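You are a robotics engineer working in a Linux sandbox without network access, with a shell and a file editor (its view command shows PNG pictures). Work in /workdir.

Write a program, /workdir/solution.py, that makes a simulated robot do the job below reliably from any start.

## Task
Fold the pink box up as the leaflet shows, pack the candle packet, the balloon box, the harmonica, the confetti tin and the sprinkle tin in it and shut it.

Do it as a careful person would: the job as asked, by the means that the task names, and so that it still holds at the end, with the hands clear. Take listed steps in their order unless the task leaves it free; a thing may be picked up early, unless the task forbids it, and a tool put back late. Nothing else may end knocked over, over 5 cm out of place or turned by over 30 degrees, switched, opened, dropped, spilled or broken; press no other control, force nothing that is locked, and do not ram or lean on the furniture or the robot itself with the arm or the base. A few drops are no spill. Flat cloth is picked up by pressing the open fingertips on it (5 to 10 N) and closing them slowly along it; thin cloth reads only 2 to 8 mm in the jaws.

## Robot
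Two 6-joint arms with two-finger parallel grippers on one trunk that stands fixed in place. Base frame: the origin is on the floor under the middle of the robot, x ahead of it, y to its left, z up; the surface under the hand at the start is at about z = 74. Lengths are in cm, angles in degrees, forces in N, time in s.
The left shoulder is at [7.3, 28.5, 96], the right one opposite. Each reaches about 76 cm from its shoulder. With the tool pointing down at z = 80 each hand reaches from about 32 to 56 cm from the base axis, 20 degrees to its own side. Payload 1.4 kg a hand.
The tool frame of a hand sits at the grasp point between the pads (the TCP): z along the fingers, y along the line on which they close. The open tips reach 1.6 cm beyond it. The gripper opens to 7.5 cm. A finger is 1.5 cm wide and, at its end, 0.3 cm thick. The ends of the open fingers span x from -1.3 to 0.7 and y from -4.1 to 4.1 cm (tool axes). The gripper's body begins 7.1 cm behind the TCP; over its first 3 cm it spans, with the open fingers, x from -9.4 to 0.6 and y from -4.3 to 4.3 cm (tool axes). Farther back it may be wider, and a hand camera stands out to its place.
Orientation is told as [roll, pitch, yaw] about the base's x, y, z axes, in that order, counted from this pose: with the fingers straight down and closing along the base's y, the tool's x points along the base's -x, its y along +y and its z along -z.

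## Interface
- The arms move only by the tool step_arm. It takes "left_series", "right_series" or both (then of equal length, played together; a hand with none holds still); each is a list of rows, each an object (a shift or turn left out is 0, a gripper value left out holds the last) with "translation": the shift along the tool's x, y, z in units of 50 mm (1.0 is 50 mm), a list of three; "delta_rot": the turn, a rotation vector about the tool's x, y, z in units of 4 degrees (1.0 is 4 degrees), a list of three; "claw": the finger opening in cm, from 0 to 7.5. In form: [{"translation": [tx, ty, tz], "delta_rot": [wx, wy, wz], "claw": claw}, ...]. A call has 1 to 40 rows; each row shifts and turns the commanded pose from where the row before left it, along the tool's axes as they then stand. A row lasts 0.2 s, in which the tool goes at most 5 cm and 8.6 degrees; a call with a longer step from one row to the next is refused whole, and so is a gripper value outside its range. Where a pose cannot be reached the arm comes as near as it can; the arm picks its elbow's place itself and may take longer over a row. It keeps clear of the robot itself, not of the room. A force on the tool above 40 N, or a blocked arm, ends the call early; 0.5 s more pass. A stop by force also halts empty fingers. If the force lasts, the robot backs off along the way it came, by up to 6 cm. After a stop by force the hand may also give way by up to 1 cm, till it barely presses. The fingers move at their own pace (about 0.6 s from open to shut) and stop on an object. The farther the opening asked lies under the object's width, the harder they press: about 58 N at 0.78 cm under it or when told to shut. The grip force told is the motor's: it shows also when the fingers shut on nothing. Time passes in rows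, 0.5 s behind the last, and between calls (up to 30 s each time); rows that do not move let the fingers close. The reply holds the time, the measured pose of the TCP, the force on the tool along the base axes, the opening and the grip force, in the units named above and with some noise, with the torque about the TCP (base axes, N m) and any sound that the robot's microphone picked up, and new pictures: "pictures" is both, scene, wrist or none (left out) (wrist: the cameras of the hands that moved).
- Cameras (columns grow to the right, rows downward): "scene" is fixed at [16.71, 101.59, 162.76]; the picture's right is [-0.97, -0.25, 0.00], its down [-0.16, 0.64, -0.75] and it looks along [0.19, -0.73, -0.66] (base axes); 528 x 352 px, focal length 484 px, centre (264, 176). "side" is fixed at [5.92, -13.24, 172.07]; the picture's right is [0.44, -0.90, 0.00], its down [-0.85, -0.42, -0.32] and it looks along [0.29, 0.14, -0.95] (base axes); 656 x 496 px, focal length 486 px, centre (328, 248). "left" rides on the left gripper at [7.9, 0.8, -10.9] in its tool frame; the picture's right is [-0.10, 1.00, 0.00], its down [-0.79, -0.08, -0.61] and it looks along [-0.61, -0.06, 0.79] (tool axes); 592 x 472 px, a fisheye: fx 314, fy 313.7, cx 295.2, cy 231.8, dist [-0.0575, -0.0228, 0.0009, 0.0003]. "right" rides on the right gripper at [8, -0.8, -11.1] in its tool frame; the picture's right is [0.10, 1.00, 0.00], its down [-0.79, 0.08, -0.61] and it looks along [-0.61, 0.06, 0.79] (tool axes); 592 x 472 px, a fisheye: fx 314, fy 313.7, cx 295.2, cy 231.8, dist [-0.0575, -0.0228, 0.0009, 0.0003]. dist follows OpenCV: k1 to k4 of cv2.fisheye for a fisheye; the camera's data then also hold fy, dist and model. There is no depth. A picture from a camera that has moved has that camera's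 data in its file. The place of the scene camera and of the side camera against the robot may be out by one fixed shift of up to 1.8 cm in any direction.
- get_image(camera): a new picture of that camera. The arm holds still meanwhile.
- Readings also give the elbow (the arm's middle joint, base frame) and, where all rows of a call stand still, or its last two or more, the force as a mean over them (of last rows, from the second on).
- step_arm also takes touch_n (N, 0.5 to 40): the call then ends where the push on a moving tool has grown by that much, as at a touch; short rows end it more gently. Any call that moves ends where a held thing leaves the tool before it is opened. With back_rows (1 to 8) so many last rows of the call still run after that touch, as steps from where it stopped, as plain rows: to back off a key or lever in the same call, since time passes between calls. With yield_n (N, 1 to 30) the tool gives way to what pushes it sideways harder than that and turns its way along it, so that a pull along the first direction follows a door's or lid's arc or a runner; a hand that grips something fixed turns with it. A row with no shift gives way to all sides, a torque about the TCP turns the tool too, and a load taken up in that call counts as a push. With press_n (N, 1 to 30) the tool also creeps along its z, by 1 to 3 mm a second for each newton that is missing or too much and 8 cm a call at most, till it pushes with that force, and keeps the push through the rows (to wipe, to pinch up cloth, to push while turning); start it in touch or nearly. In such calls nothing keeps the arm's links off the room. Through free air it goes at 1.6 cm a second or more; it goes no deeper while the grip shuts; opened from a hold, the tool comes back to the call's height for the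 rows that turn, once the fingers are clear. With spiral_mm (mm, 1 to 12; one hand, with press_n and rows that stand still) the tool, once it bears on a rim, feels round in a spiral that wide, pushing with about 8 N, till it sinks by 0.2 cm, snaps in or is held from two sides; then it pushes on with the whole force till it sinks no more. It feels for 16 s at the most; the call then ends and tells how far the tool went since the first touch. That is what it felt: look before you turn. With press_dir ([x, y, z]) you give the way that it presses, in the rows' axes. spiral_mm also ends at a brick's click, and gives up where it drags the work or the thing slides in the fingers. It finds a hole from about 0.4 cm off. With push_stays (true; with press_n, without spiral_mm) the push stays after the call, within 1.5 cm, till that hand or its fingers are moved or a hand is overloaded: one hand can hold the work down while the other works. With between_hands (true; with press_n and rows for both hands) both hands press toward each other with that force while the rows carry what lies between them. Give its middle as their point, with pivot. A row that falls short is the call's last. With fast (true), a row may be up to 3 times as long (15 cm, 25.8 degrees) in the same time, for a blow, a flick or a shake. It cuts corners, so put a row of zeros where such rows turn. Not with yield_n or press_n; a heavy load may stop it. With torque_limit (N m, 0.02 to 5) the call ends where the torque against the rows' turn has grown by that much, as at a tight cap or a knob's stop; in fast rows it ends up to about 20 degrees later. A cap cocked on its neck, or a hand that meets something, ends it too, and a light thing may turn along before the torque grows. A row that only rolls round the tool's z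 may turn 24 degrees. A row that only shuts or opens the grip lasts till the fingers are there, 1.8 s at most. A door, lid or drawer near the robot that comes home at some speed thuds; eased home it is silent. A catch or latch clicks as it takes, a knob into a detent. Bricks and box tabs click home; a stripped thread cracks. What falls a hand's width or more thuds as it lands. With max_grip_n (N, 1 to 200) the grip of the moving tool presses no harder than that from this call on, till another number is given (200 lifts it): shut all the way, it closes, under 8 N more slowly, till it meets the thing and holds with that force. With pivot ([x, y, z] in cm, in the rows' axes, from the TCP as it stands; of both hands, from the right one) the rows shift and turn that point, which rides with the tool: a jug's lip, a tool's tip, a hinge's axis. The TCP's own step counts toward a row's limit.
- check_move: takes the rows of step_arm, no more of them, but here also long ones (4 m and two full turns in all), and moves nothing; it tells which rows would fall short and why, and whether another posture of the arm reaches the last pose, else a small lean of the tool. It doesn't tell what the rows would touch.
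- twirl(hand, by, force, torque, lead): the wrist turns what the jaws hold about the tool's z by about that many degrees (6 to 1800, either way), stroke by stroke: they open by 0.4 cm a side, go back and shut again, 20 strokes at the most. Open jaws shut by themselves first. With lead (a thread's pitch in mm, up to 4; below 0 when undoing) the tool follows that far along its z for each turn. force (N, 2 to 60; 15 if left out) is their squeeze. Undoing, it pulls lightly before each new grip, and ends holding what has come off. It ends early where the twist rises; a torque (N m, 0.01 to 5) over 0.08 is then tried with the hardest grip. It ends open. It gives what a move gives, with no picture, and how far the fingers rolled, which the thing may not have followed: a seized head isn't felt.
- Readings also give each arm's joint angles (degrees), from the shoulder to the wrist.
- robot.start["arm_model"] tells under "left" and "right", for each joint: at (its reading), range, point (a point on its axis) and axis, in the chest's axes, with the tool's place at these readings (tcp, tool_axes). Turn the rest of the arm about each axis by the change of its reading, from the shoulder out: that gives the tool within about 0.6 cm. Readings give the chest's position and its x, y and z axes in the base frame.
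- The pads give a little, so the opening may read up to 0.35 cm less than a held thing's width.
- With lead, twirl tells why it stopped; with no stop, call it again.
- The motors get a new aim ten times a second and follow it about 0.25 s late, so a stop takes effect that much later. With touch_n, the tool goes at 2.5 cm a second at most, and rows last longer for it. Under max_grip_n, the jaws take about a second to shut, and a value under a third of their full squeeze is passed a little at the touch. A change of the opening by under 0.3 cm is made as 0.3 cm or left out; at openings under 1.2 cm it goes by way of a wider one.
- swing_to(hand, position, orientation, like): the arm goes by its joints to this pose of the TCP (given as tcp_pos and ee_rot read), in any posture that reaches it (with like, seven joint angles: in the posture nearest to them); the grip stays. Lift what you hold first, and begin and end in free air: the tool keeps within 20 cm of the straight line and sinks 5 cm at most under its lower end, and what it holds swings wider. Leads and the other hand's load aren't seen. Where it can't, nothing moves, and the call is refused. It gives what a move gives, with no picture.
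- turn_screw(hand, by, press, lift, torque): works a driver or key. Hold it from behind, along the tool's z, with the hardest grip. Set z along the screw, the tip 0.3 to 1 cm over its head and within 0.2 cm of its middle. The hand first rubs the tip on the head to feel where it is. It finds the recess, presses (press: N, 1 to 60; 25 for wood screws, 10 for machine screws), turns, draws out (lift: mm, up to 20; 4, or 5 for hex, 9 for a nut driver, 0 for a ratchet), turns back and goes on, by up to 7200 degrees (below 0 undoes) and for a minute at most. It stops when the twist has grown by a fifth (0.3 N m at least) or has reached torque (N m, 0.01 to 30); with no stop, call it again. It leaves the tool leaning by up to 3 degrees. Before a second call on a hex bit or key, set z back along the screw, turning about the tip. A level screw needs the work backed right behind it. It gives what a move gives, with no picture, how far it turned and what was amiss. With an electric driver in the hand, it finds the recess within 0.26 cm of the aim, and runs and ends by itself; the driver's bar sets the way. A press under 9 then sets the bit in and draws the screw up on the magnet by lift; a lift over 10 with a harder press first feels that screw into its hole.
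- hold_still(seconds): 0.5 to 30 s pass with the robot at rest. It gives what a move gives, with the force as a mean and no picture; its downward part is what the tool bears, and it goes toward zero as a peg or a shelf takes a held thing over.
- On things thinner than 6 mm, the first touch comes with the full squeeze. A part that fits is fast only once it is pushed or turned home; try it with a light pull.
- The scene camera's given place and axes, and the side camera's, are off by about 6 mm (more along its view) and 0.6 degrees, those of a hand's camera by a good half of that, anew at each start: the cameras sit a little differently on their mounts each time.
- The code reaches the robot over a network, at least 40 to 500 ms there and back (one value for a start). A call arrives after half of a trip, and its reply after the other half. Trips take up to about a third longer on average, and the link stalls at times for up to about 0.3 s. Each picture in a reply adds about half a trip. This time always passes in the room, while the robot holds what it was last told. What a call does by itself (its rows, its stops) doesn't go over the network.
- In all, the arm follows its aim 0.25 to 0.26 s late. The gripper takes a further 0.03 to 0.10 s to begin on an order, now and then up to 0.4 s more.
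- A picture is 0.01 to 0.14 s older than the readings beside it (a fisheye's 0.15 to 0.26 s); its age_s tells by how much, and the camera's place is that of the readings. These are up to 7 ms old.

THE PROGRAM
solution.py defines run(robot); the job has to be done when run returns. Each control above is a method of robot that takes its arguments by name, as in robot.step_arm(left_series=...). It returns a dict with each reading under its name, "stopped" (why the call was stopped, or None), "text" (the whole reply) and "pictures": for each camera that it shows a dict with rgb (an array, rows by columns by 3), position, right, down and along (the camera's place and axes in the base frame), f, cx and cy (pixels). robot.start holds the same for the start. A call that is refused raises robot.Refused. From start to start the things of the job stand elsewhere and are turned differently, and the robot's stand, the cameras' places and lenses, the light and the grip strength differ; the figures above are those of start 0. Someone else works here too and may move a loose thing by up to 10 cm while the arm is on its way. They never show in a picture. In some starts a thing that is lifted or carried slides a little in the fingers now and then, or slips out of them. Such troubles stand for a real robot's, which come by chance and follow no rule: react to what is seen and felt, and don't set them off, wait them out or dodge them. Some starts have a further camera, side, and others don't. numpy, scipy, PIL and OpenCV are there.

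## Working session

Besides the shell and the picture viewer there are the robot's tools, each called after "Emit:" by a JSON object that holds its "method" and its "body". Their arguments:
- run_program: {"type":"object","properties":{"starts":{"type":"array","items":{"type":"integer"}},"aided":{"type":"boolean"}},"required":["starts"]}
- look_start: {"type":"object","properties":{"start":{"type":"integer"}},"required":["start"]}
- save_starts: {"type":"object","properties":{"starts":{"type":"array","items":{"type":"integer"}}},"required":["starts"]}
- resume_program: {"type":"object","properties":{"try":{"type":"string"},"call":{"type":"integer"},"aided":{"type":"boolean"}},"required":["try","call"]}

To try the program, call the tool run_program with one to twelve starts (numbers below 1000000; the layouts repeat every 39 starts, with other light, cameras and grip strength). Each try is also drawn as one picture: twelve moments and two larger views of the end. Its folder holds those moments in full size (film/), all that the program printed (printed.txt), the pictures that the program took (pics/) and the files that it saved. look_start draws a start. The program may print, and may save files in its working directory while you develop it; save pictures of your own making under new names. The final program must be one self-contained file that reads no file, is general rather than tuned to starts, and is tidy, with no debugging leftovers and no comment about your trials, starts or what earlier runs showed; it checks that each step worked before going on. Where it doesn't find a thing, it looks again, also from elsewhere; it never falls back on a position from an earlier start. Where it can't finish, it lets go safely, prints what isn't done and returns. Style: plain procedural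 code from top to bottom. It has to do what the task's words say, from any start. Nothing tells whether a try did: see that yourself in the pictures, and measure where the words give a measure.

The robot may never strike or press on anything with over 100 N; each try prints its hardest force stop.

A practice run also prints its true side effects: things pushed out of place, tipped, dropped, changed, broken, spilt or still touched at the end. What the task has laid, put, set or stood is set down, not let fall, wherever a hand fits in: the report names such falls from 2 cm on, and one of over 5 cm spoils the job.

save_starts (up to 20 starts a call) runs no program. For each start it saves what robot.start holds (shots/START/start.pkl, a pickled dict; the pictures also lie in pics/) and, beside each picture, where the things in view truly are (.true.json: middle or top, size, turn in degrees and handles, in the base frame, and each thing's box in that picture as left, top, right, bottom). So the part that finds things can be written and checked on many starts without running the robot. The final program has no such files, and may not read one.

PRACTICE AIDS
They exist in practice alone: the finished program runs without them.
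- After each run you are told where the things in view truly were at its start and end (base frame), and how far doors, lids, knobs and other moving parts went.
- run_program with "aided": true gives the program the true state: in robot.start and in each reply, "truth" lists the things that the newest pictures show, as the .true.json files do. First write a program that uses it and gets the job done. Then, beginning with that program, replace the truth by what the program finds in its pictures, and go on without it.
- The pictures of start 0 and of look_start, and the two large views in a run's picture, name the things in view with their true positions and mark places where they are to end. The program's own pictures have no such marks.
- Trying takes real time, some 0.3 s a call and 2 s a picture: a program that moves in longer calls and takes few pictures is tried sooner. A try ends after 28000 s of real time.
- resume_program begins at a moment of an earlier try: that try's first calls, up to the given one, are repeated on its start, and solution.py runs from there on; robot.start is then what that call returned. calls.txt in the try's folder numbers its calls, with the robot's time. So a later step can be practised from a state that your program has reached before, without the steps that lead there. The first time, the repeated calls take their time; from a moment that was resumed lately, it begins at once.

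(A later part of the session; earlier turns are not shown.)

View /workdir/runs/132_start222/film.png

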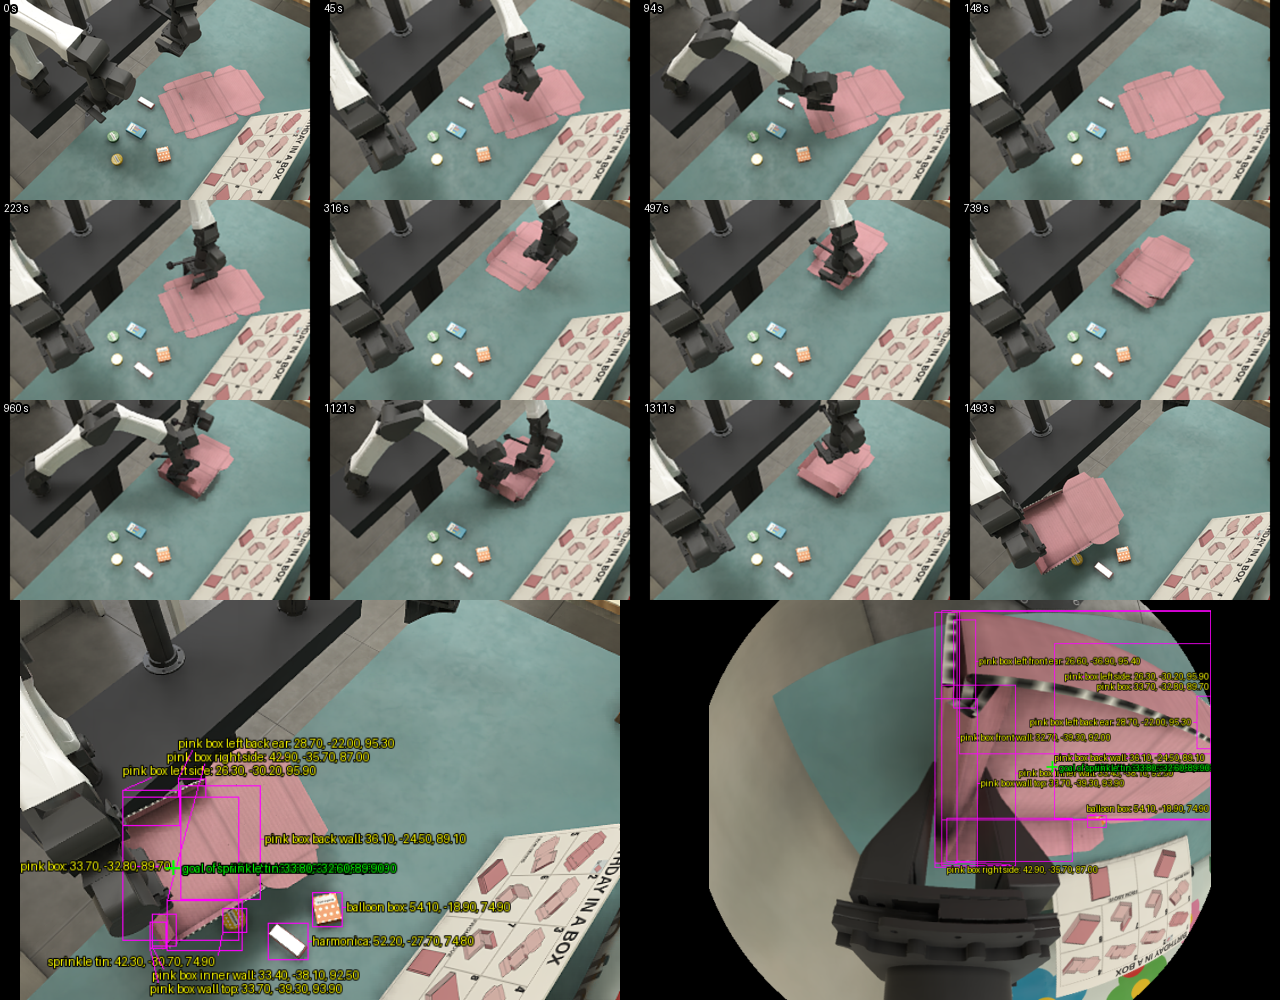

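```bash
cd /workdir && ls && wc -l src/*
```

```text
dev
pics
runs
shots
solution.py
src
start0
tmp
tools
  530 src/1_arm.py
  121 src/2_model.py
  399 src/3_see.py
  692 src/4_fold.py
  267 src/5_items.py
  129 src/6_main.py
  174 src/9_dev.py
 2312 total
```

```bash
cd /workdir && cat src/5_items.py
```

```text
# ---------------------------------------------------------------- the things to pack

# Length, width and height of each thing, and its place on the box's floor.
THINGS = {'candle packet': ((7., 4., 1.7), (3.6, -1.75)), 'balloon box': ((5., 4.5, 1.8), (-5.6, 1.9)),
          'harmonica': ((7., 2.5, 1.7), (-4.7, -2.55)), 'confetti tin': ((4.4, 4.4, 1.7), (4.7, 3.)),
          'sprinkle tin': ((4., 4., 1.8), (-.3, 3.5))}
SCANS = [('right', 46, -16, 22), ('right', 30, -24, 0), ('right', 50, 0, 32), ('left', 47, 22, 25), ('left', 30, 18, 0),
         ('left', 50, 5, 35), ('right', 32, -4, 0), ('right', 56, -28, 35), ('right', 42, -34, 10)]
LOW, HIGH = 2.6, 4.95       # carrying heights over the other things and over the walls


def footprint(name):
    half = np.array(THINGS[name][0][:2]) / 2
    return half * AROUND / (1 if 'tin' in name else np.abs(AROUND).max(1, keepdims=True))


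def distance_to(name, T, points):
    """How far points of the table lie outside a thing's footprint."""
    local = np.abs((points - T[:2, 3]) @ T[:2, :2])
    half = np.array(THINGS[name][0][:2]) / 2
    return np.linalg.norm(local, axis=-1) - half[0] if 'tin' in name else (local - half).max(-1)


def fit_thing(name, blob, viewer):
    """Lays a thing's silhouette (the harmonica's cover plate) round a blob of points at its top's height; returns pose and misfit."""
    level, reach = TABLE + 1.75, (blob @ AROUND.T).max(0)
    floor = TABLE + THICK * on_floor(blob.mean(0))
    top = at_height(footprint(name), THINGS[name][0][2])
    body = top * [.91, .91, 1] if name == 'harmonica' else np.r_[top, top * [1, 1, 0]]

    def errors(x):
        rays = put(frame(rz(x[2]), [x[0], x[1], floor]), body) - viewer
        shadow = viewer[:2] + rays[:, :2] * (level - viewer[2]) / rays[:, 2:]
        return np.r_[(shadow @ AROUND.T).max(0) + x[3] - reach, 2 * x[3]]

    side = cv2.minAreaRect(blob.astype(np.float32))[2]
    best = min((least_squares(errors, [*blob.mean(0), yaw, 0], loss='soft_l1', f_scale=.1, x_scale=[1, 1, 20, 1])
                for yaw in (side, side + 90)), key=lambda fit: fit.cost)
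    yaw = 0 if 'tin' in name else (best.x[2] + 90) % 180 - 90
    return frame(rz(yaw), [*best.x[:2], floor]), np.sqrt(np.mean(best.fun ** 2)) + abs(best.x[3]) / 3


def find_things(picture, camera):
    """The things that show whole in a picture, each told by its colour and its size."""
    step, found = .125, {}
    red, blue, light = np.moveaxis(from_above(picture, camera, picture['hues'], TABLE + 1.75, step), -1, 0)
    hue, strong = atan(blue, red), np.hypot(red, blue) > .24
    white = (np.abs(red - .04) < .16) & (np.abs(blue + .04) < .15) & (light > .7)
    masks = {'candle packet': ((blue - red > .44) & (blue > .015)) | ((blue - red > .3) & (blue > .035) & (light > .7)),
             'balloon box': strong & (hue > -68) & (hue < -25), 'confetti tin': strong & (hue < -118) & (blue < -.17),
             'sprinkle tin': strong & (hue > -108) & (hue < -72), 'harmonica': white}
    for name, mask in masks.items():
        mask = cv2.medianBlur((mask & (light > .12)).astype(np.uint8), 3)
        grown = cv2.dilate(mask, np.ones((5, 5), np.uint8))
        area, fits = np.prod(THINGS[name][0][:2]) / step ** 2, []
        for joined in [mask] if name == 'harmonica' else [grown, grown | white]:
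            _, labels, stats, _ = cv2.connectedComponentsWithStats(joined)
            whole = ((stats[:, :2] > 0) & (stats[:, :2] + stats[:, 2:4] < mask.shape[::-1])).all(1)
            for k in np.nonzero(whole & (stats[:, 4] > .5 * area) & (stats[:, 4] < 3 * area))[0]:
                if mask[labels == k].sum() > .25 * area:
                    blob = np.argwhere((labels == k) & ((mask > 0) | white)) * step + MAP_CORNER
                    fits.append(fit_thing(name, blob, camera[:3, 3]))
        fits = [(T, error) for T, error in fits if error < .4 and plausible(name, T, picture, camera, found)]
        if fits:
            found[name] = min(fits, key=lambda fit: fit[1])[0]
    return found


def plausible(name, T, picture, camera, found):
    """Whether a find is in clear and steep view, lies on the table or in the box, and is not the label of another thing."""
    x, y, z = camera[:3, 3] - T[:3, 3]
    top, around = (project(picture, camera, put(T, at_height(footprint(name) + more * AROUND, z))) for more, z in ((0, 1.7), (1.5, 0)))
    ground = sample(picture['teal'], around, 0) + (sample(picture['evidence'], around, 0) > 0)
    others = {**world['things'], **found} if name == 'harmonica' else {}
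    return (atan(z, np.hypot(x, y)) > 28 and ground.mean() > .25 and sample(picture['clear'], top, 0).mean() > .8
            and all(distance_to(thing, U, T[:2, 3]) > 0 for thing, U in others.items() if thing != name))


def on_floor(place):
    x, y, _ = put(inv(world['box']), [*place[:2], TABLE])
    return abs(x) < 9 and abs(y) < 6.3


def note_things(picture, hand):
    """Notes the things that a picture shows and returns their names."""
    found = find_things(picture, eye(hand))
    world['things'].update(found)
    return set(found)


def scan_table(wanted, least=1):
    """Pictures the table from one place after another till the wanted things are found; notes where the table is."""
    wanted, last = set(wanted), None
    for count, (hand, *view) in enumerate(SCANS, 1):
        if last and last != hand:
            aside(last)
        picture, last = overview(hand, *view), hand
        wanted -= note_things(picture, hand)
        world['table'] = np.maximum(world.get('table', 0), from_above(picture, eye(hand), picture['teal'], TABLE, 1.))
        if count >= least and not wanted:
            break
    aside(last)
    if wanted:
        raise Unfinished('finding the ' + ' and the '.join(wanted))


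def table_room():
    """For each square centimetre of the map, how far it is from the table's edge and from all that stands on the table."""
    free = (world['table'] > .5).astype(np.uint8)
    for points in [card_points()] + [put(T, at_height(footprint(name), 0)) for name, T in world['things'].items()]:
        hull = cv2.convexHull(np.round(points[:, :2] - MAP_CORNER).astype(np.int32)[:, ::-1])
        cv2.fillPoly(free, [hull], 1)
    free = cv2.morphologyEx(np.pad(free, 4), cv2.MORPH_CLOSE, np.ones((5, 5), np.uint8))
    return cv2.distanceTransform(free, cv2.DIST_L2, 5)[4:-4, 4:-4]


def table_edges():
    """Where the table begins, and where the leaflet stands on it, all along the stretch on which the box is folded."""
    top = cv2.morphologyEx((world['table'] > .5).astype(np.uint8), cv2.MORPH_OPEN, np.ones((3, 3), np.uint8))
    cv2.fillPoly(top, [cv2.convexHull(max(cv2.findContours(top, cv2.RETR_EXTERNAL, cv2.CHAIN_APPROX_NONE)[0], key=len))], 1)
    stretch = np.arange(8, 38) - int(MAP_CORNER[1])
    return (MAP_CORNER[0] + top[:, stretch].argmax(0).max() - .5,
            min(next(x for x in range(44, 90) if room_at(x, y) == 0) for y in range(0, 44, 2)) - .5)


def room_at(x, y):
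    return float(map_coordinates(world['room'], [[x - MAP_CORNER[0]], [y - MAP_CORNER[1]]], order=1)[0])


def holds(name, skews):
    """Ways to hold a thing, the plainest first: the tool's pose in the thing's frame and the width between the fingers."""
    length, width, _ = THINGS[name][0]
    axes = range(0, 360, 15) if 'tin' in name else (0, 180) if length > 6 else (0, 90, 180, 270)
    ways = [(axis, skew, lean, back) for axis in axes for skew in ((0,) if 'tin' in name else skews)
            for lean in (20, 28, 10, 0, 35, 42, 47, 50, 53, -15, -28, -33) for back in (0, .6 if 'tin' in name else 1.3 * (abs(skew) < 25))]
    for axis, skew, lean, back in sorted(ways, key=lambda way: abs(way[1]) + abs(way[2] - 20) + 25 * way[3]):
        height = .25 + corner(lean) + .25 * max(0, lean - 50)
        hold = at(tool(axis + skew, lean), [-back * cos(axis), -back * sin(axis), height], tip(1))
        yield hold, (length if axis % 180 else width) / cos(skew) + 1.5 * sin(abs(skew))


def obstacles(name):
    """Points of the raised card and of the other things."""
    card = card_points()
    return np.concatenate([card[card[:, 2] > TABLE + 1]] + [put(T, at_height(footprint(thing), z))
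                          for thing, T in world['things'].items() if thing != name for z in (.9, 1.8)])


def free_at(hand, pose, claw, points, least):
    """Whether a hand reaches a pose with so much ease, and meets none of the points there."""
    for T in (pose, shift(pose, [0, 0, HIGH])):
        if ease(hand, T) < least or trunk_room(hand, joints_of(hand, T)) < (2.4 if least else 1.3):
            return False
    x, y, z = put(inv(pose), points).T
    up, out = 1.6 - z, np.abs(y) - claw / 2
    fingers = np.max([-up, up - 8.7, -out, out - .3 - .42 * up, x - .7, -1.3 - up - x], 0)
    body = np.linalg.norm(balls(hand, joints_of(hand, pose))[7:-2, None] - points, axis=2) - RADII[7:-2, None]
    return (fingers > 0).all() and (body > 0).all()


def plan_move(name, T, targets, hand='right', skews=(0,), least=6, points=None):
    """A hold that serves where a thing lies and at one of the targets, given as places and headings of the hand; or None."""
    points = obstacles(name) if points is None else points
    for hold, width in holds(name, skews):
        start = T @ hold
        if free_at(hand, start, min(7.5, width + (.9 if on_floor(T[:3, 3]) else 2)), points, least):
            for place, heading in targets:
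                end = frame(rz(heading - yaw_of(hold @ frame(DOWN))), place) @ hold
                near = points[:0] if on_floor(place) else points
                if free_at(hand, end, width + .3, near, least) and ease(hand, blend(start, end, .5)) > 0:
                    return hand, hold, width, end
    return None


def slot(name):
    """Where a thing belongs in the box, with the headings of the hand that leave the fingers room there."""
    place = put(world['box'], [*THINGS[name][1], THICK])
    return [(place, yaw_of(world['box']) + heading) for heading in ((75, 85, 65) if name == 'confetti tin' else (0,))]


def plan_staging(name):
    """A move that takes a thing to a free spot on the right, from where it can be packed."""
    spots = [np.array([x, y, TABLE]) for x in np.arange(26, 54, 2.) for y in np.arange(-38, -13, 2.) if room_at(x, y) > 5.5
             and all(np.hypot(x - T[0, 3], y - T[1, 3]) > 9 for thing, T in world['things'].items() if thing != name)]
    spots.sort(key=lambda place: abs(np.linalg.norm((place - shoulder('right'))[:2]) - 38) / 2
               + np.linalg.norm(place - world['things'][name][:3, 3]) / 4)
    for hand, least in (('right', 6), ('left', 6), ('right', 0), ('left', 0)):
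        targets = [(place, bearing(hand, place) + more) for more in (0, 25, -25) for place in spots[::2]]
        plan = plan_move(name, world['things'][name], targets, hand, (0, 12, -12, 22, -22, 32, -32), least)
        if plan:
            return plan
    return None


def move_thing(name, planner):
    """Picks a thing up and sets it down as the planner says."""
    before = None
    for _ in range(4):
        plan = planner()
        if plan is None:
            raise Trouble(f'there is no way to take the {name}')
        hand, hold, width, end = plan
        start = world['things'][name] @ hold
        if before is None or gap(arm[hand]['aim'], shift(start, [0, 0, 5.5]))[0] > 2.5:
            hover(hand, start, 7.5, 5.5)
        if before is not None and gap(before, start)[0] < 2.5:
            break
        before = start
        if name not in note_things(take(hand), hand):
            scan_table([name])
    else:
        raise Trouble(f'the {name} is not where it was seen')
    inside = on_floor(start[:3, 3])
    go(hand, shift(start, [0, 0, HIGH if inside else 2.2]), claw=min(7.5, width + (1 if inside else 2.4)))
    settle(hand)
    go(hand, start, step=.8)
    go(hand, claw=0)
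    wait(hand, 5)
    send(max_grip_n=12)
    if not THINGS[name][0][1] - .6 < opening(hand) < width + .5:
        raise Trouble(f'the {name} is not between the fingers')
    world['carrying'] = hand
    go(hand, shift(start, [0, 0, HIGH if inside else LOW]), step=1.5)
    if on_floor(end[:3, 3]) and not inside:
        x, y, _ = put(inv(world['box']), end[:3, 3])
        go(hand, shift(end, world['box'][:3, :3] @ [0, -12.5 - y, LOW]), step=2.5)
        go(hand, shift(end, world['box'][:3, :3] @ [0, -11 - y, HIGH]), step=1.5)
    go(hand, shift(end, [0, 0, HIGH if inside or on_floor(end[:3, 3]) else LOW]), step=2.5)
    settle(hand)
    go(hand, end, step=.7)
    send(rest=2)
    del world['carrying']
    world['things'][name] = end @ inv(hold)
    go(hand, claw=opening(hand) + (.8 if on_floor(end[:3, 3]) else 2))
    wait(hand, 2)
    go(hand, shift(end, [0, 0, 2.2]), step=.8)
    go(hand, shift(end, [0, 0, 6.5]))
    go(hand, claw=7.5)
    wait(hand, 2)
    send(max_grip_n=200)
    note_things(take(hand), hand)
    if hand == 'left':
        aside(hand)


def clear_way():
    """Moves the things that lie where the box is to be folded."""
    def in_way():
        names = [name for name, T in world['things'].items() if T[1, 3] > -10.5]
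        return sorted(names, key=lambda name: -np.linalg.norm(world['things'][name][:3, 3] - shoulder('right')))

    def action():
        name = next((name for name in in_way() if plan_staging(name)), in_way()[0])
        move_thing(name, lambda: plan_staging(name))

    insist('clearing the table', lambda: not in_way(), action, tries=9)
    aside('right')


def pack(name):
    def planner():
        return plan_move(name, world['things'][name], slot(name), least=3) or plan_staging(name)

    insist(f'packing the {name}', lambda: np.linalg.norm(world['things'][name][:3, 3] - slot(name)[0][0]) < 1.5,
           lambda: move_thing(name, planner), tries=5)
```

```bash
cd /workdir && cat src/1_arm.py
```

```text
"""Folds the pink mailer box from its flat blank, packs five party things into it and shuts it.

Lengths are in cm, angles in degrees, forces in N; poses are 4 x 4 matrices.
The box's frame lies under the middle of its floor, with x along the front wall and y toward the lid.
"""
from contextlib import suppress
from itertools import cycle, product

import cv2
import numpy as np
from scipy.ndimage import map_coordinates
from scipy.optimize import least_squares
from scipy.spatial.transform import Rotation

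HANDS = ('left', 'right')
SIGN = {'left': -1, 'right': 1}
TABLE = 74.0

robot = None
arm = {hand: {'base': np.zeros(3)} for hand in HANDS}      # calibration, aim and queued rows of each arm
world = {'angles': {}, 'things': {}, 'shots': []}     # the latest reply and all that has been seen


class Trouble(Exception):
    """A move or a look went wrong; the step may be tried again."""


class Unfinished(Exception):
    """A step could not be done."""


# ---------------------------------------------------------------- geometry

def sin(a):
    return np.sin(np.radians(a))


def cos(a):
    return np.cos(np.radians(a))


def atan(y, x):
    return np.degrees(np.arctan2(y, x))


def rx(a):
    return np.array([[1, 0, 0], [0, cos(a), -sin(a)], [0, sin(a), cos(a)]])


def ry(a):
    return np.array([[cos(a), 0, sin(a)], [0, 1, 0], [-sin(a), 0, cos(a)]])


def rz(a):
    return np.array([[cos(a), -sin(a), 0], [sin(a), cos(a), 0], [0, 0, 1]])


def turn(vector):
    return cv2.Rodrigues(np.radians(np.array(vector, float)))[0]


def rotvec(R):
    return np.degrees(Rotation.from_matrix(R).as_rotvec())


def frame(R=np.eye(3), p=(0, 0, 0)):
    T = np.eye(4)
    T[:3, :3], T[:3, 3] = R, p
    return T


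def inv(T):
    return frame(T[:3, :3].T, -T[:3, :3].T @ T[:3, 3])


def put(T, points):
    return np.asarray(points, float) @ T[:3, :3].T + T[:3, 3]


def shift(T, by):
    return frame(T[:3, :3], T[:3, 3] + by)


def at(R, place, point=(0, 0, 1.6)):
    """The pose with axes R that has its own point (the fingertips) at a place."""
    return frame(R, np.asarray(place, float) - R @ np.asarray(point, float))


def gap(A, B):
    return np.linalg.norm(A[:3, 3] - B[:3, 3]), np.linalg.norm(rotvec(A[:3, :3].T @ B[:3, :3]))


def blend(A, B, s, about=(0, 0, 1.6)):
    R = A[:3, :3] @ turn(s * rotvec(A[:3, :3].T @ B[:3, :3]))
    return at(R, (1 - s) * put(A, about) + s * put(B, about), about)


def yaw_of(T):
    return atan(T[1, 0], T[0, 0])


# ---------------------------------------------------------------- the arms

DOWN = np.diag([-1., 1., -1.])
FLANGE = np.array([[0, 0, 1.], [0, 1, 0], [-1, 0, 0]])
LIMITS = np.array([[-148, 173], [-88, 118], [2, 175], [-88, 88], [2, 178], [-118, 118.]])
STIFFNESS = np.radians([80, 80, 80, 10, 10, 10.])       # N m per degree
PLAY = np.array([.25, .75, .45, .38, .4, .4])           # how far friction lets a joint trail
BACKLASH = np.array([-.15, -.05, 0, 0, -.05, -.05])

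# Forearm, wrist and hand as balls (x, y, z, radius); the last two are the fingers.
BALLS = [np.array([(x, 0, 5 + x / 24, 4.) for x in np.linspace(2, 24.5, 7)]),
         np.array([(7.4, 0, 5, 4.3), (3.5, 0, 3, 3.8), (7.4, 0, 0, 4.2)]),
         np.array([(-4.4, 0, -13, 3.5), (-4.4, 0, -10, 3.5),
                   *[(x, y, -8.5, 2.2) for x in (-7.5, -4.4, -1.3) for y in (-3, 3)],
                   (8, 0, -11.5, 2.5), (4, 0, -12, 1.5), (-2, 0, -4.5, 2.5), (-.7, 0, -1.5, 1.3)])]
RADII = np.concatenate([b[:, 3] for b in BALLS])


def other(hand):
    return HANDS[hand == 'left']


def shoulder(hand):
    return np.array([6., -30. * SIGN[hand], 96.]) + arm[hand]['base']


def bearing(hand, place):
    return atan(place[1] - shoulder(hand)[1], place[0] - shoulder(hand)[0])


def links(hand, q):
    """Frames of forearm, wrist and tool, and a point on and the axis of each joint."""
    g = SIGN[hand]
    A = rz(g * q[0])
    B = A @ ry(q[1])
    C = B @ ry(q[2] - 90)
    D = C @ ry(q[3])
    E = D @ rz(-g * (q[4] - 90))
    F = E @ rx(g * q[5])
    p2 = shoulder(hand) + A @ [2, 0, 0]
    p3 = p2 + B @ [0, 0, 26.4]
    p4 = p3 + C @ [24.5, 0, 6.]
    p5 = p4 + D @ [7.4, 0, 0]
    frames = [frame(C, p3), frame(D, p4), frame(F @ FLANGE, p5 + F @ [16.63, 0, -4.4])]
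    axes = np.array([[0, 0, g], A[:, 1], A[:, 1], A[:, 1], -g * D[:, 2], g * E[:, 0]])
    return frames, np.array([shoulder(hand), p2, p3, p4, p5, p5]), axes


def pose_of(hand, q):
    return links(hand, q)[0][2]


def pose_told(hand, q):
    """The pose that the robot tells, and is to be told, for joint readings."""
    return shift(pose_of(hand, q), -arm[hand]['base'])


def joints_told(hand, T):
    return joints_of(hand, shift(T, arm[hand]['base']))


def joints_of(hand, T):
    """Joint angles for a tool pose, or None where it is too far."""
    g = SIGN[hand]
    F = T[:3, :3] @ FLANGE.T
    wrist = T[:3, 3] - F @ [16.63, 0, -4.4] - shoulder(hand)
    swing = atan(wrist[1], wrist[0])
    G = rz(-swing) @ F
    side = np.degrees(np.arcsin(np.clip(G[1, 0], -1, 1)))
    pitch = (atan(-G[2, 0], G[0, 0]) + 100) % 360 - 100
    X = (ry(pitch) @ rz(side)).T @ G
    u = np.hypot(wrist[0], wrist[1]) - 2 - 7.4 * cos(pitch)
    v = wrist[2] + 7.4 * sin(pitch)
    upper, fore = 26.4, np.hypot(24.5, 6)
    c = (u * u + v * v - upper ** 2 - fore ** 2) / (2 * upper * fore)
    if abs(c) > 1:
        return None
    elbow = np.degrees(np.arccos(c))
    q2 = atan(u, v) - atan(fore * sin(elbow), upper + fore * c)
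    q3 = elbow + atan(6, 24.5)
    return np.array([g * swing, q2, q3, pitch - q2 - q3 + 90, 90 - g * side, g * atan(X[2, 1], X[1, 1])])


def margin(q):
    return -99 if q is None else float(np.min(np.minimum(q - LIMITS[:, 0], LIMITS[:, 1] - q)))


def balls(hand, q):
    return np.concatenate([put(T, b[:, :3]) for T, b in zip(links(hand, q)[0], BALLS)])


def clearance(hand, q):
    """Room between an arm and the other one."""
    A, B = balls(hand, q), balls(other(hand), joints_of(other(hand), arm[other(hand)]['aim']))
    return float((np.linalg.norm(A[:, None] - B[None], axis=2) - RADII[:, None] - RADII).min())


def trunk_room(hand, q):
    """Room between a hand and the plate that the arms stand on; the camera may pass over its edge."""
    x, _, z = (balls(hand, q - arm[hand]['offset']) - arm[hand]['base']).T
    x[-4:-2] += np.clip(2 * (z[-4:-2] - 86), 0, 6)
    return (x - RADII)[7:].min() - 17


def ease(hand, T):
    """How comfortably a hand takes a pose: below 0 it cannot, from 15 on it is at ease."""
    q = joints_of(hand, T)
    if q is None:
        return -99
    table_room = (balls(hand, q)[:-2, 2] - RADII[:-2]).min() - TABLE - .3
    return min(15, margin(q), q[2] - 25, 3 * clearance(hand, q), 6 * trunk_room(hand, q), 10 * table_room)


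def choose(hand, poses, leans=(0, 15, 30, 38, -15, -30)):
    """The flip and lean of the hand at which all of poses(flip, lean) are easiest."""
    ways = [(flip, lean) for flip in (1, -1) for lean in leans]
    return max(ways, key=lambda way: min(ease(hand, T) for T in poses(*way)) - abs(way[1]) / 10)


def tool(heading, lean=0, tilt=0, spin=0):
    return rz(heading) @ ry(-lean) @ rx(tilt) @ rz(spin) @ DOWN


def read_joints(hand):
    now = world['now']
    roll, pitch, yaw = now[hand + '_ee_rot']
    q = joints_told(hand, frame(rz(yaw) @ ry(pitch) @ rx(roll) @ DOWN, now[hand + '_tcp_pos']))
    coarse = np.delete(np.array(now[hand + '_joint angles'], float), 2)
    return q if q is not None and np.abs(q - coarse).max() < .5 else coarse


def true_joints(hand):
    return read_joints(hand) + arm[hand]['offset'] + BACKLASH * arm[hand]['way']


def where(hand):
    return pose_of(hand, true_joints(hand))


def opening(hand):
    return world['now'][hand + '_grip_width']


def friction(q):
    return np.array([.25, .42 + .45 * max(0, sin(q[1])), .45, .38, .4, .4])


def sag(hand, q, force, point):
    """The joints' deflection while a point of the tool exerts a force."""
    frames, points, axes = links(hand, q)
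    return (axes * np.cross(put(frames[2], point) - points, force)).sum(1) / 100 / STIFFNESS


# ---------------------------------------------------------------- moving

def row_between(A, B):
    D = inv(A) @ B
    return {'translation': (D[:3, 3] / 5).tolist(), 'delta_rot': (rotvec(D[:3, :3]) / 4).tolist()}


def rows_between(A, B, least=1):
    distance, angle = gap(A, B)
    count = max(least, int(max(distance / 4.9, angle / 8.4)) + 1)
    way = [blend(A, B, s, (0, 0, 0)) for s in np.linspace(0, 1, count + 1)]
    return [row_between(a, b) for a, b in zip(way, way[1:])]


def row_pose(row):
    return frame(turn(4 * np.array(row['delta_rot'])), 5 * np.array(row['translation']))


def still():
    return {'translation': [0., 0., 0.], 'delta_rot': [0., 0., 0.]}


def rest_here(hand):
    """Takes the place where the arm stands as its command."""
    arm[hand].update(command=pose_told(hand, read_joints(hand)), aim=where(hand), sag=np.zeros(6), lead=np.zeros(6), rows=[])


def sync(hand):
    """Gives the arm a command that is known exactly."""
    q = read_joints(hand)
    T = pose_told(hand, q)
    rest_here(hand)
    try:
        world['now'] = robot.swing_to(hand=hand, position=T[:3, 3].tolist(), like=np.insert(q, 2, 0).tolist(),
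                                      orientation=Rotation.from_matrix(T[:3, :3] @ DOWN).as_euler('xyz', degrees=True).tolist())
    except robot.Refused:
        pass


def go(hand, T=None, push=(0, 0, 0), point=(0, 0, 1.6), claw=None, step=3., rows=1, joint=False, more=0, most_sag=12.5):
    """Queues rows that take a hand to T, where a point of it exerts the force push (None: the same as before).

    The joints are soft, so the command leads each one by its friction and by its sag under that force.
    In steps under 2 cm the fingers move along with the rows, else they start at once.
    """
    a = arm[hand]
    A = a['aim']
    T = A if T is None else T
    qa, qb = joints_of(hand, A), joints_of(hand, T)
    if margin(qb) < 0 or qa is None:
        raise Trouble(f'the {hand} hand cannot reach its aim')
    sag0, claw0, last = a['sag'], a['claw'], qa + a['sag']
    sag1 = more + (sag0 if push is None else sag(hand, qb, np.asarray(push, float), point))
    sag1 = sag1 / max(1, np.abs(sag1).max() / most_sag)
    while trunk_room(hand, qb + sag1) < min(1.5, trunk_room(hand, qb) - .1):
        sag1 = .93 * sag1

    def between(s):
        return pose_of(hand, qa + (qb - qa) * s) if joint else blend(A, T, s)

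    fine = [between(s) for s in np.linspace(0, 1, 9)]
    longest = max(max(d / step, t / 5.5) for d, t in map(gap, fine, fine[1:]))
    count = max(rows, int(np.ceil(8 * longest)), int(np.ceil(np.abs(sag1 - sag0).max() / 2.5)))
    shares = [i / count for i in range(1, count + 1)]
    if step >= 2 and count >= 3:
        shares[-1:] = [1 - .4 / count, 1 - .1 / count, 1]
    for s in shares:
        q = joints_of(hand, between(s))
        if margin(q) < 0:
            raise Trouble(f'the {hand} hand cannot pass on its way')
        q = q + sag0 + (sag1 - sag0) * s
        a['lead'] = np.clip(a['lead'] + 6 * (q - last), -PLAY, PLAY)
        command = pose_told(hand, q - a['offset'] + a['lead'] / PLAY * (friction(q) - BACKLASH))
        a['rows'] += rows_between(a['command'], command)
        a['command'], last = command, q
        if claw is not None:
            a['rows'][-1]['claw'] = a['claw'] = float(np.clip(claw if step >= 2 else claw0 + (claw - claw0) * s, 0, 7.5))
    a.update(aim=T, sag=sag1, way=a['lead'] / PLAY)


def wait(hand, rows=1):
    arm[hand]['rows'] += [still() for _ in range(rows)]


def command_before(hand, rows):
    """The command as it stands while the last rows are not yet played."""
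    command = arm[hand]['command']
    for row in rows[::-1]:
        command = command @ inv(row_pose(row))
    return command


def rejoin(hand, done, left):
    """Rows that lead back into a series which ended early."""
    rows = rows_between(pose_told(hand, read_joints(hand)), command_before(hand, left), 4)
    claws = [row['claw'] for row in done if 'claw' in row]
    if claws:
        rows[-1]['claw'] = claws[-1]
    return rows + left


def send(rest=1, may_stall=False, **options):
    """Plays the queued rows of both hands. After a stall that is allowed for, the way back to the command is queued."""
    queue = {hand: arm[hand]['rows'] for hand in HANDS if arm[hand]['rows']}
    for hand in queue:
        arm[hand]['rows'] = []
    for _ in range(12):
        if not queue:
            return
        count = max(map(len, queue.values())) + rest
        queue = {hand: rows + [still()] * (count - len(rows)) for hand, rows in queue.items()}
        try:
            world['now'] = robot.step_arm(**{hand + '_series': rows[:40] for hand, rows in queue.items()}, **options)
        except robot.Refused as why:
            for hand in queue:
                arm[hand]['rows'] = queue[hand]
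            raise Trouble(f'a move was refused: {why}')
        world['heard'] += str(world['now'].get('heard') or '')
        why = world['now']['stopped'] or next((str(v) for k, v in world['now'].items() if 'out of reach' in k), None)
        if not why:
            queue, rest = {hand: rows[40:] for hand, rows in queue.items() if count > 40}, 0
        elif 'left the tool' in why and not world.get('carrying'):
            done = int(why.split()[3])
            for hand in HANDS:
                if hand in queue or np.abs(arm[hand]['sag']).max() > .3:
                    queue[hand] = rejoin(hand, queue.get(hand, [])[:done], queue.get(hand, [])[done:])
                else:
                    rest_here(hand)
        elif 'blocked' in why and may_stall:
            for hand in sorted(HANDS, key=lambda hand: hand in queue):
                send()
                arm[hand]['rows'] = rejoin(hand, [], [])
            return
        else:
            break
    for hand in HANDS:
        if world['now']['stopped']:
            rest_here(hand)
        elif hand in queue:
            sync(hand)
    raise Trouble(why)


def settle(hand):
    """Corrects each joint by its reading till the free fingertips are where they were sent."""
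    send()
    a = arm[hand]
    for _ in range(3):
        if np.linalg.norm(put(where(hand), [0, 0, 1.6]) - put(a['aim'], [0, 0, 1.6])) < .15:
            return
        q, error, command = read_joints(hand), lack(hand), joints_told(hand, a['command'])
        if command is None:
            return
        large = np.abs(error) > [.08, .12, .12, .25, .25, .3]
        way = np.where(large, np.sign(error), a['way'])
        better = np.where((command - q) * error > 0, command + error, q + error + way * friction(q))
        T = pose_told(hand, np.where(large, better, command))
        a.update(rows=rows_between(a['command'], T), command=T, way=way, lead=way * PLAY)
        send()


def lack(hand):
    return joints_of(hand, arm[hand]['aim']) - true_joints(hand)


def above(hand, T, rise):
    """T raised, leaning outward as far as the reach needs."""
    heading, place = bearing(hand, T[:3, 3]), put(T, [0, 0, 1.6]) + [0, 0, rise]
    for lean in range(0, 60, 3):
        U = at(rz(heading) @ ry(-lean) @ rz(-heading) @ T[:3, :3], place)
        q = joints_of(hand, U)
        if margin(q) > 3 and q[2] > 35:
            return U
    return shift(T, [0, 0, rise])


def lift_off(hand, rise=8):
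    """Unloads a hand and raises it."""
    go(hand, step=1, rows=2)
    go(hand, above(hand, arm[hand]['aim'], rise))


def route(hand, T, claw=None):
    """Goes to T by the joints, bending the way round the other arm if need be."""
    qa, qb = joints_of(hand, arm[hand]['aim']), joints_of(hand, T)
    if qa is None or margin(qb) < 0:
        raise Trouble(f'the {hand} hand cannot reach its aim')
    ways = []
    for aside_by in (0, 5, 10, 15):
        for outward in (0, 7, 14):
            bulge = np.array([-aside_by, outward, -1.3 * outward, .3 * outward, 0, 0])
            way = [qa + (qb - qa) * s + bulge * min(1, 3 * s, 3 - 3 * s) for s in np.linspace(0, 1, 10)]
            room = min(min(2.5, clearance(hand, q), trunk_room(hand, q), margin(q), q[2] - 20) for q in way[1:-1])
            ways.append((room - (aside_by + outward) / 100, way[3::3] if bulge.any() else way[-1:]))
    for q in max(ways, key=lambda way: way[0])[1]:
        go(hand, pose_of(hand, q), claw=claw, joint=True)


def hover(hand, T, claw=None, height=6.):
    """Brings a hand over the pose T, passing high enough over the box."""
    A = arm[hand]['aim']
    card = card_points()
    for level in np.arange(max(TABLE + 9, T[2, 3] + height), TABLE + 26, 3.):
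        start, end = above(hand, A, level - A[2, 3]) if level > A[2, 3] + .5 else A, above(hand, T, level - T[2, 3])
        qa, qb = joints_of(hand, start), joints_of(hand, end)
        if qa is None or qb is None or min(room_over(card, hand, qa + (qb - qa) * s) for s in np.linspace(.1, .9, 9)) > .5:
            break
    if start is not A:
        go(hand, start)
    route(hand, end, claw)
    if level > T[2, 3] + height + 3:
        go(hand, above(hand, T, height))
    send()


def room_over(points, hand, q):
    """Room between a hand, its open fingers included, and some points."""
    tips = put(pose_of(hand, q), [(0, y, z) for y in (-4, 0, 4) for z in (.6, -2)])
    centres, radii = np.r_[balls(hand, q)[7:], tips], np.r_[RADII[7:], np.ones(6)]
    return float((np.linalg.norm(centres[:, None] - points[None], axis=2) - radii[:, None]).min())


def aside(hand):
    """Takes a hand out of the other one's way."""
    place = np.array([32, -38 * SIGN[hand], TABLE + 18])
    hover(hand, frame(tool(bearing(hand, place)), place), height=0)


def recover():
    """After a move that went wrong: sets down what is carried, lets go and takes both hands away."""
    def drop_rows():
        for hand in HANDS:
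            if arm[hand]['rows']:
                arm[hand].update(command=command_before(hand, arm[hand]['rows']), aim=where(hand), rows=[])

    def slacken(hand):
        command = arm[hand]['command']
        rest_here(hand)
        if gap(command, arm[hand]['command'])[0] > 1.5:
            arm[hand]['rows'] = rows_between(command, arm[hand]['command'], 4)
            send()
        else:
            arm[hand]['command'] = command

    def set_down(hand):
        if hand == carrying and opening(hand) > 1.5:
            go(hand, shift(where(hand), [0, 0, TABLE + .8 - put(where(hand), [0, 0, 1.6])[2]]), step=.8)
            send(touch_n=12)

    def let_go(hand):
        if arm[hand]['aim'][2, 3] < TABLE + 12:
            go(hand, claw=min(7.5, opening(hand) + 1.5))
            wait(hand, 2)
            go(hand, above(hand, arm[hand]['aim'], 8), step=1.5)
            send(max_grip_n=200)

    carrying = world.pop('carrying', None)
    for move, hand in product((slacken, set_down, let_go, sync, aside), HANDS):
        drop_rows()
        with suppress(Trouble):
            move(hand)
    drop_rows()


def insist(what, done, action, tries=4):
    """Repeats an action till a look shows that it has worked."""
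    for attempt in range(tries + 1):
        try:
            if done():
                return
            if attempt < tries:
                action()
        except Trouble as why:
            print(f'{what}: {why}')
            recover()
    raise Unfinished(what)
```

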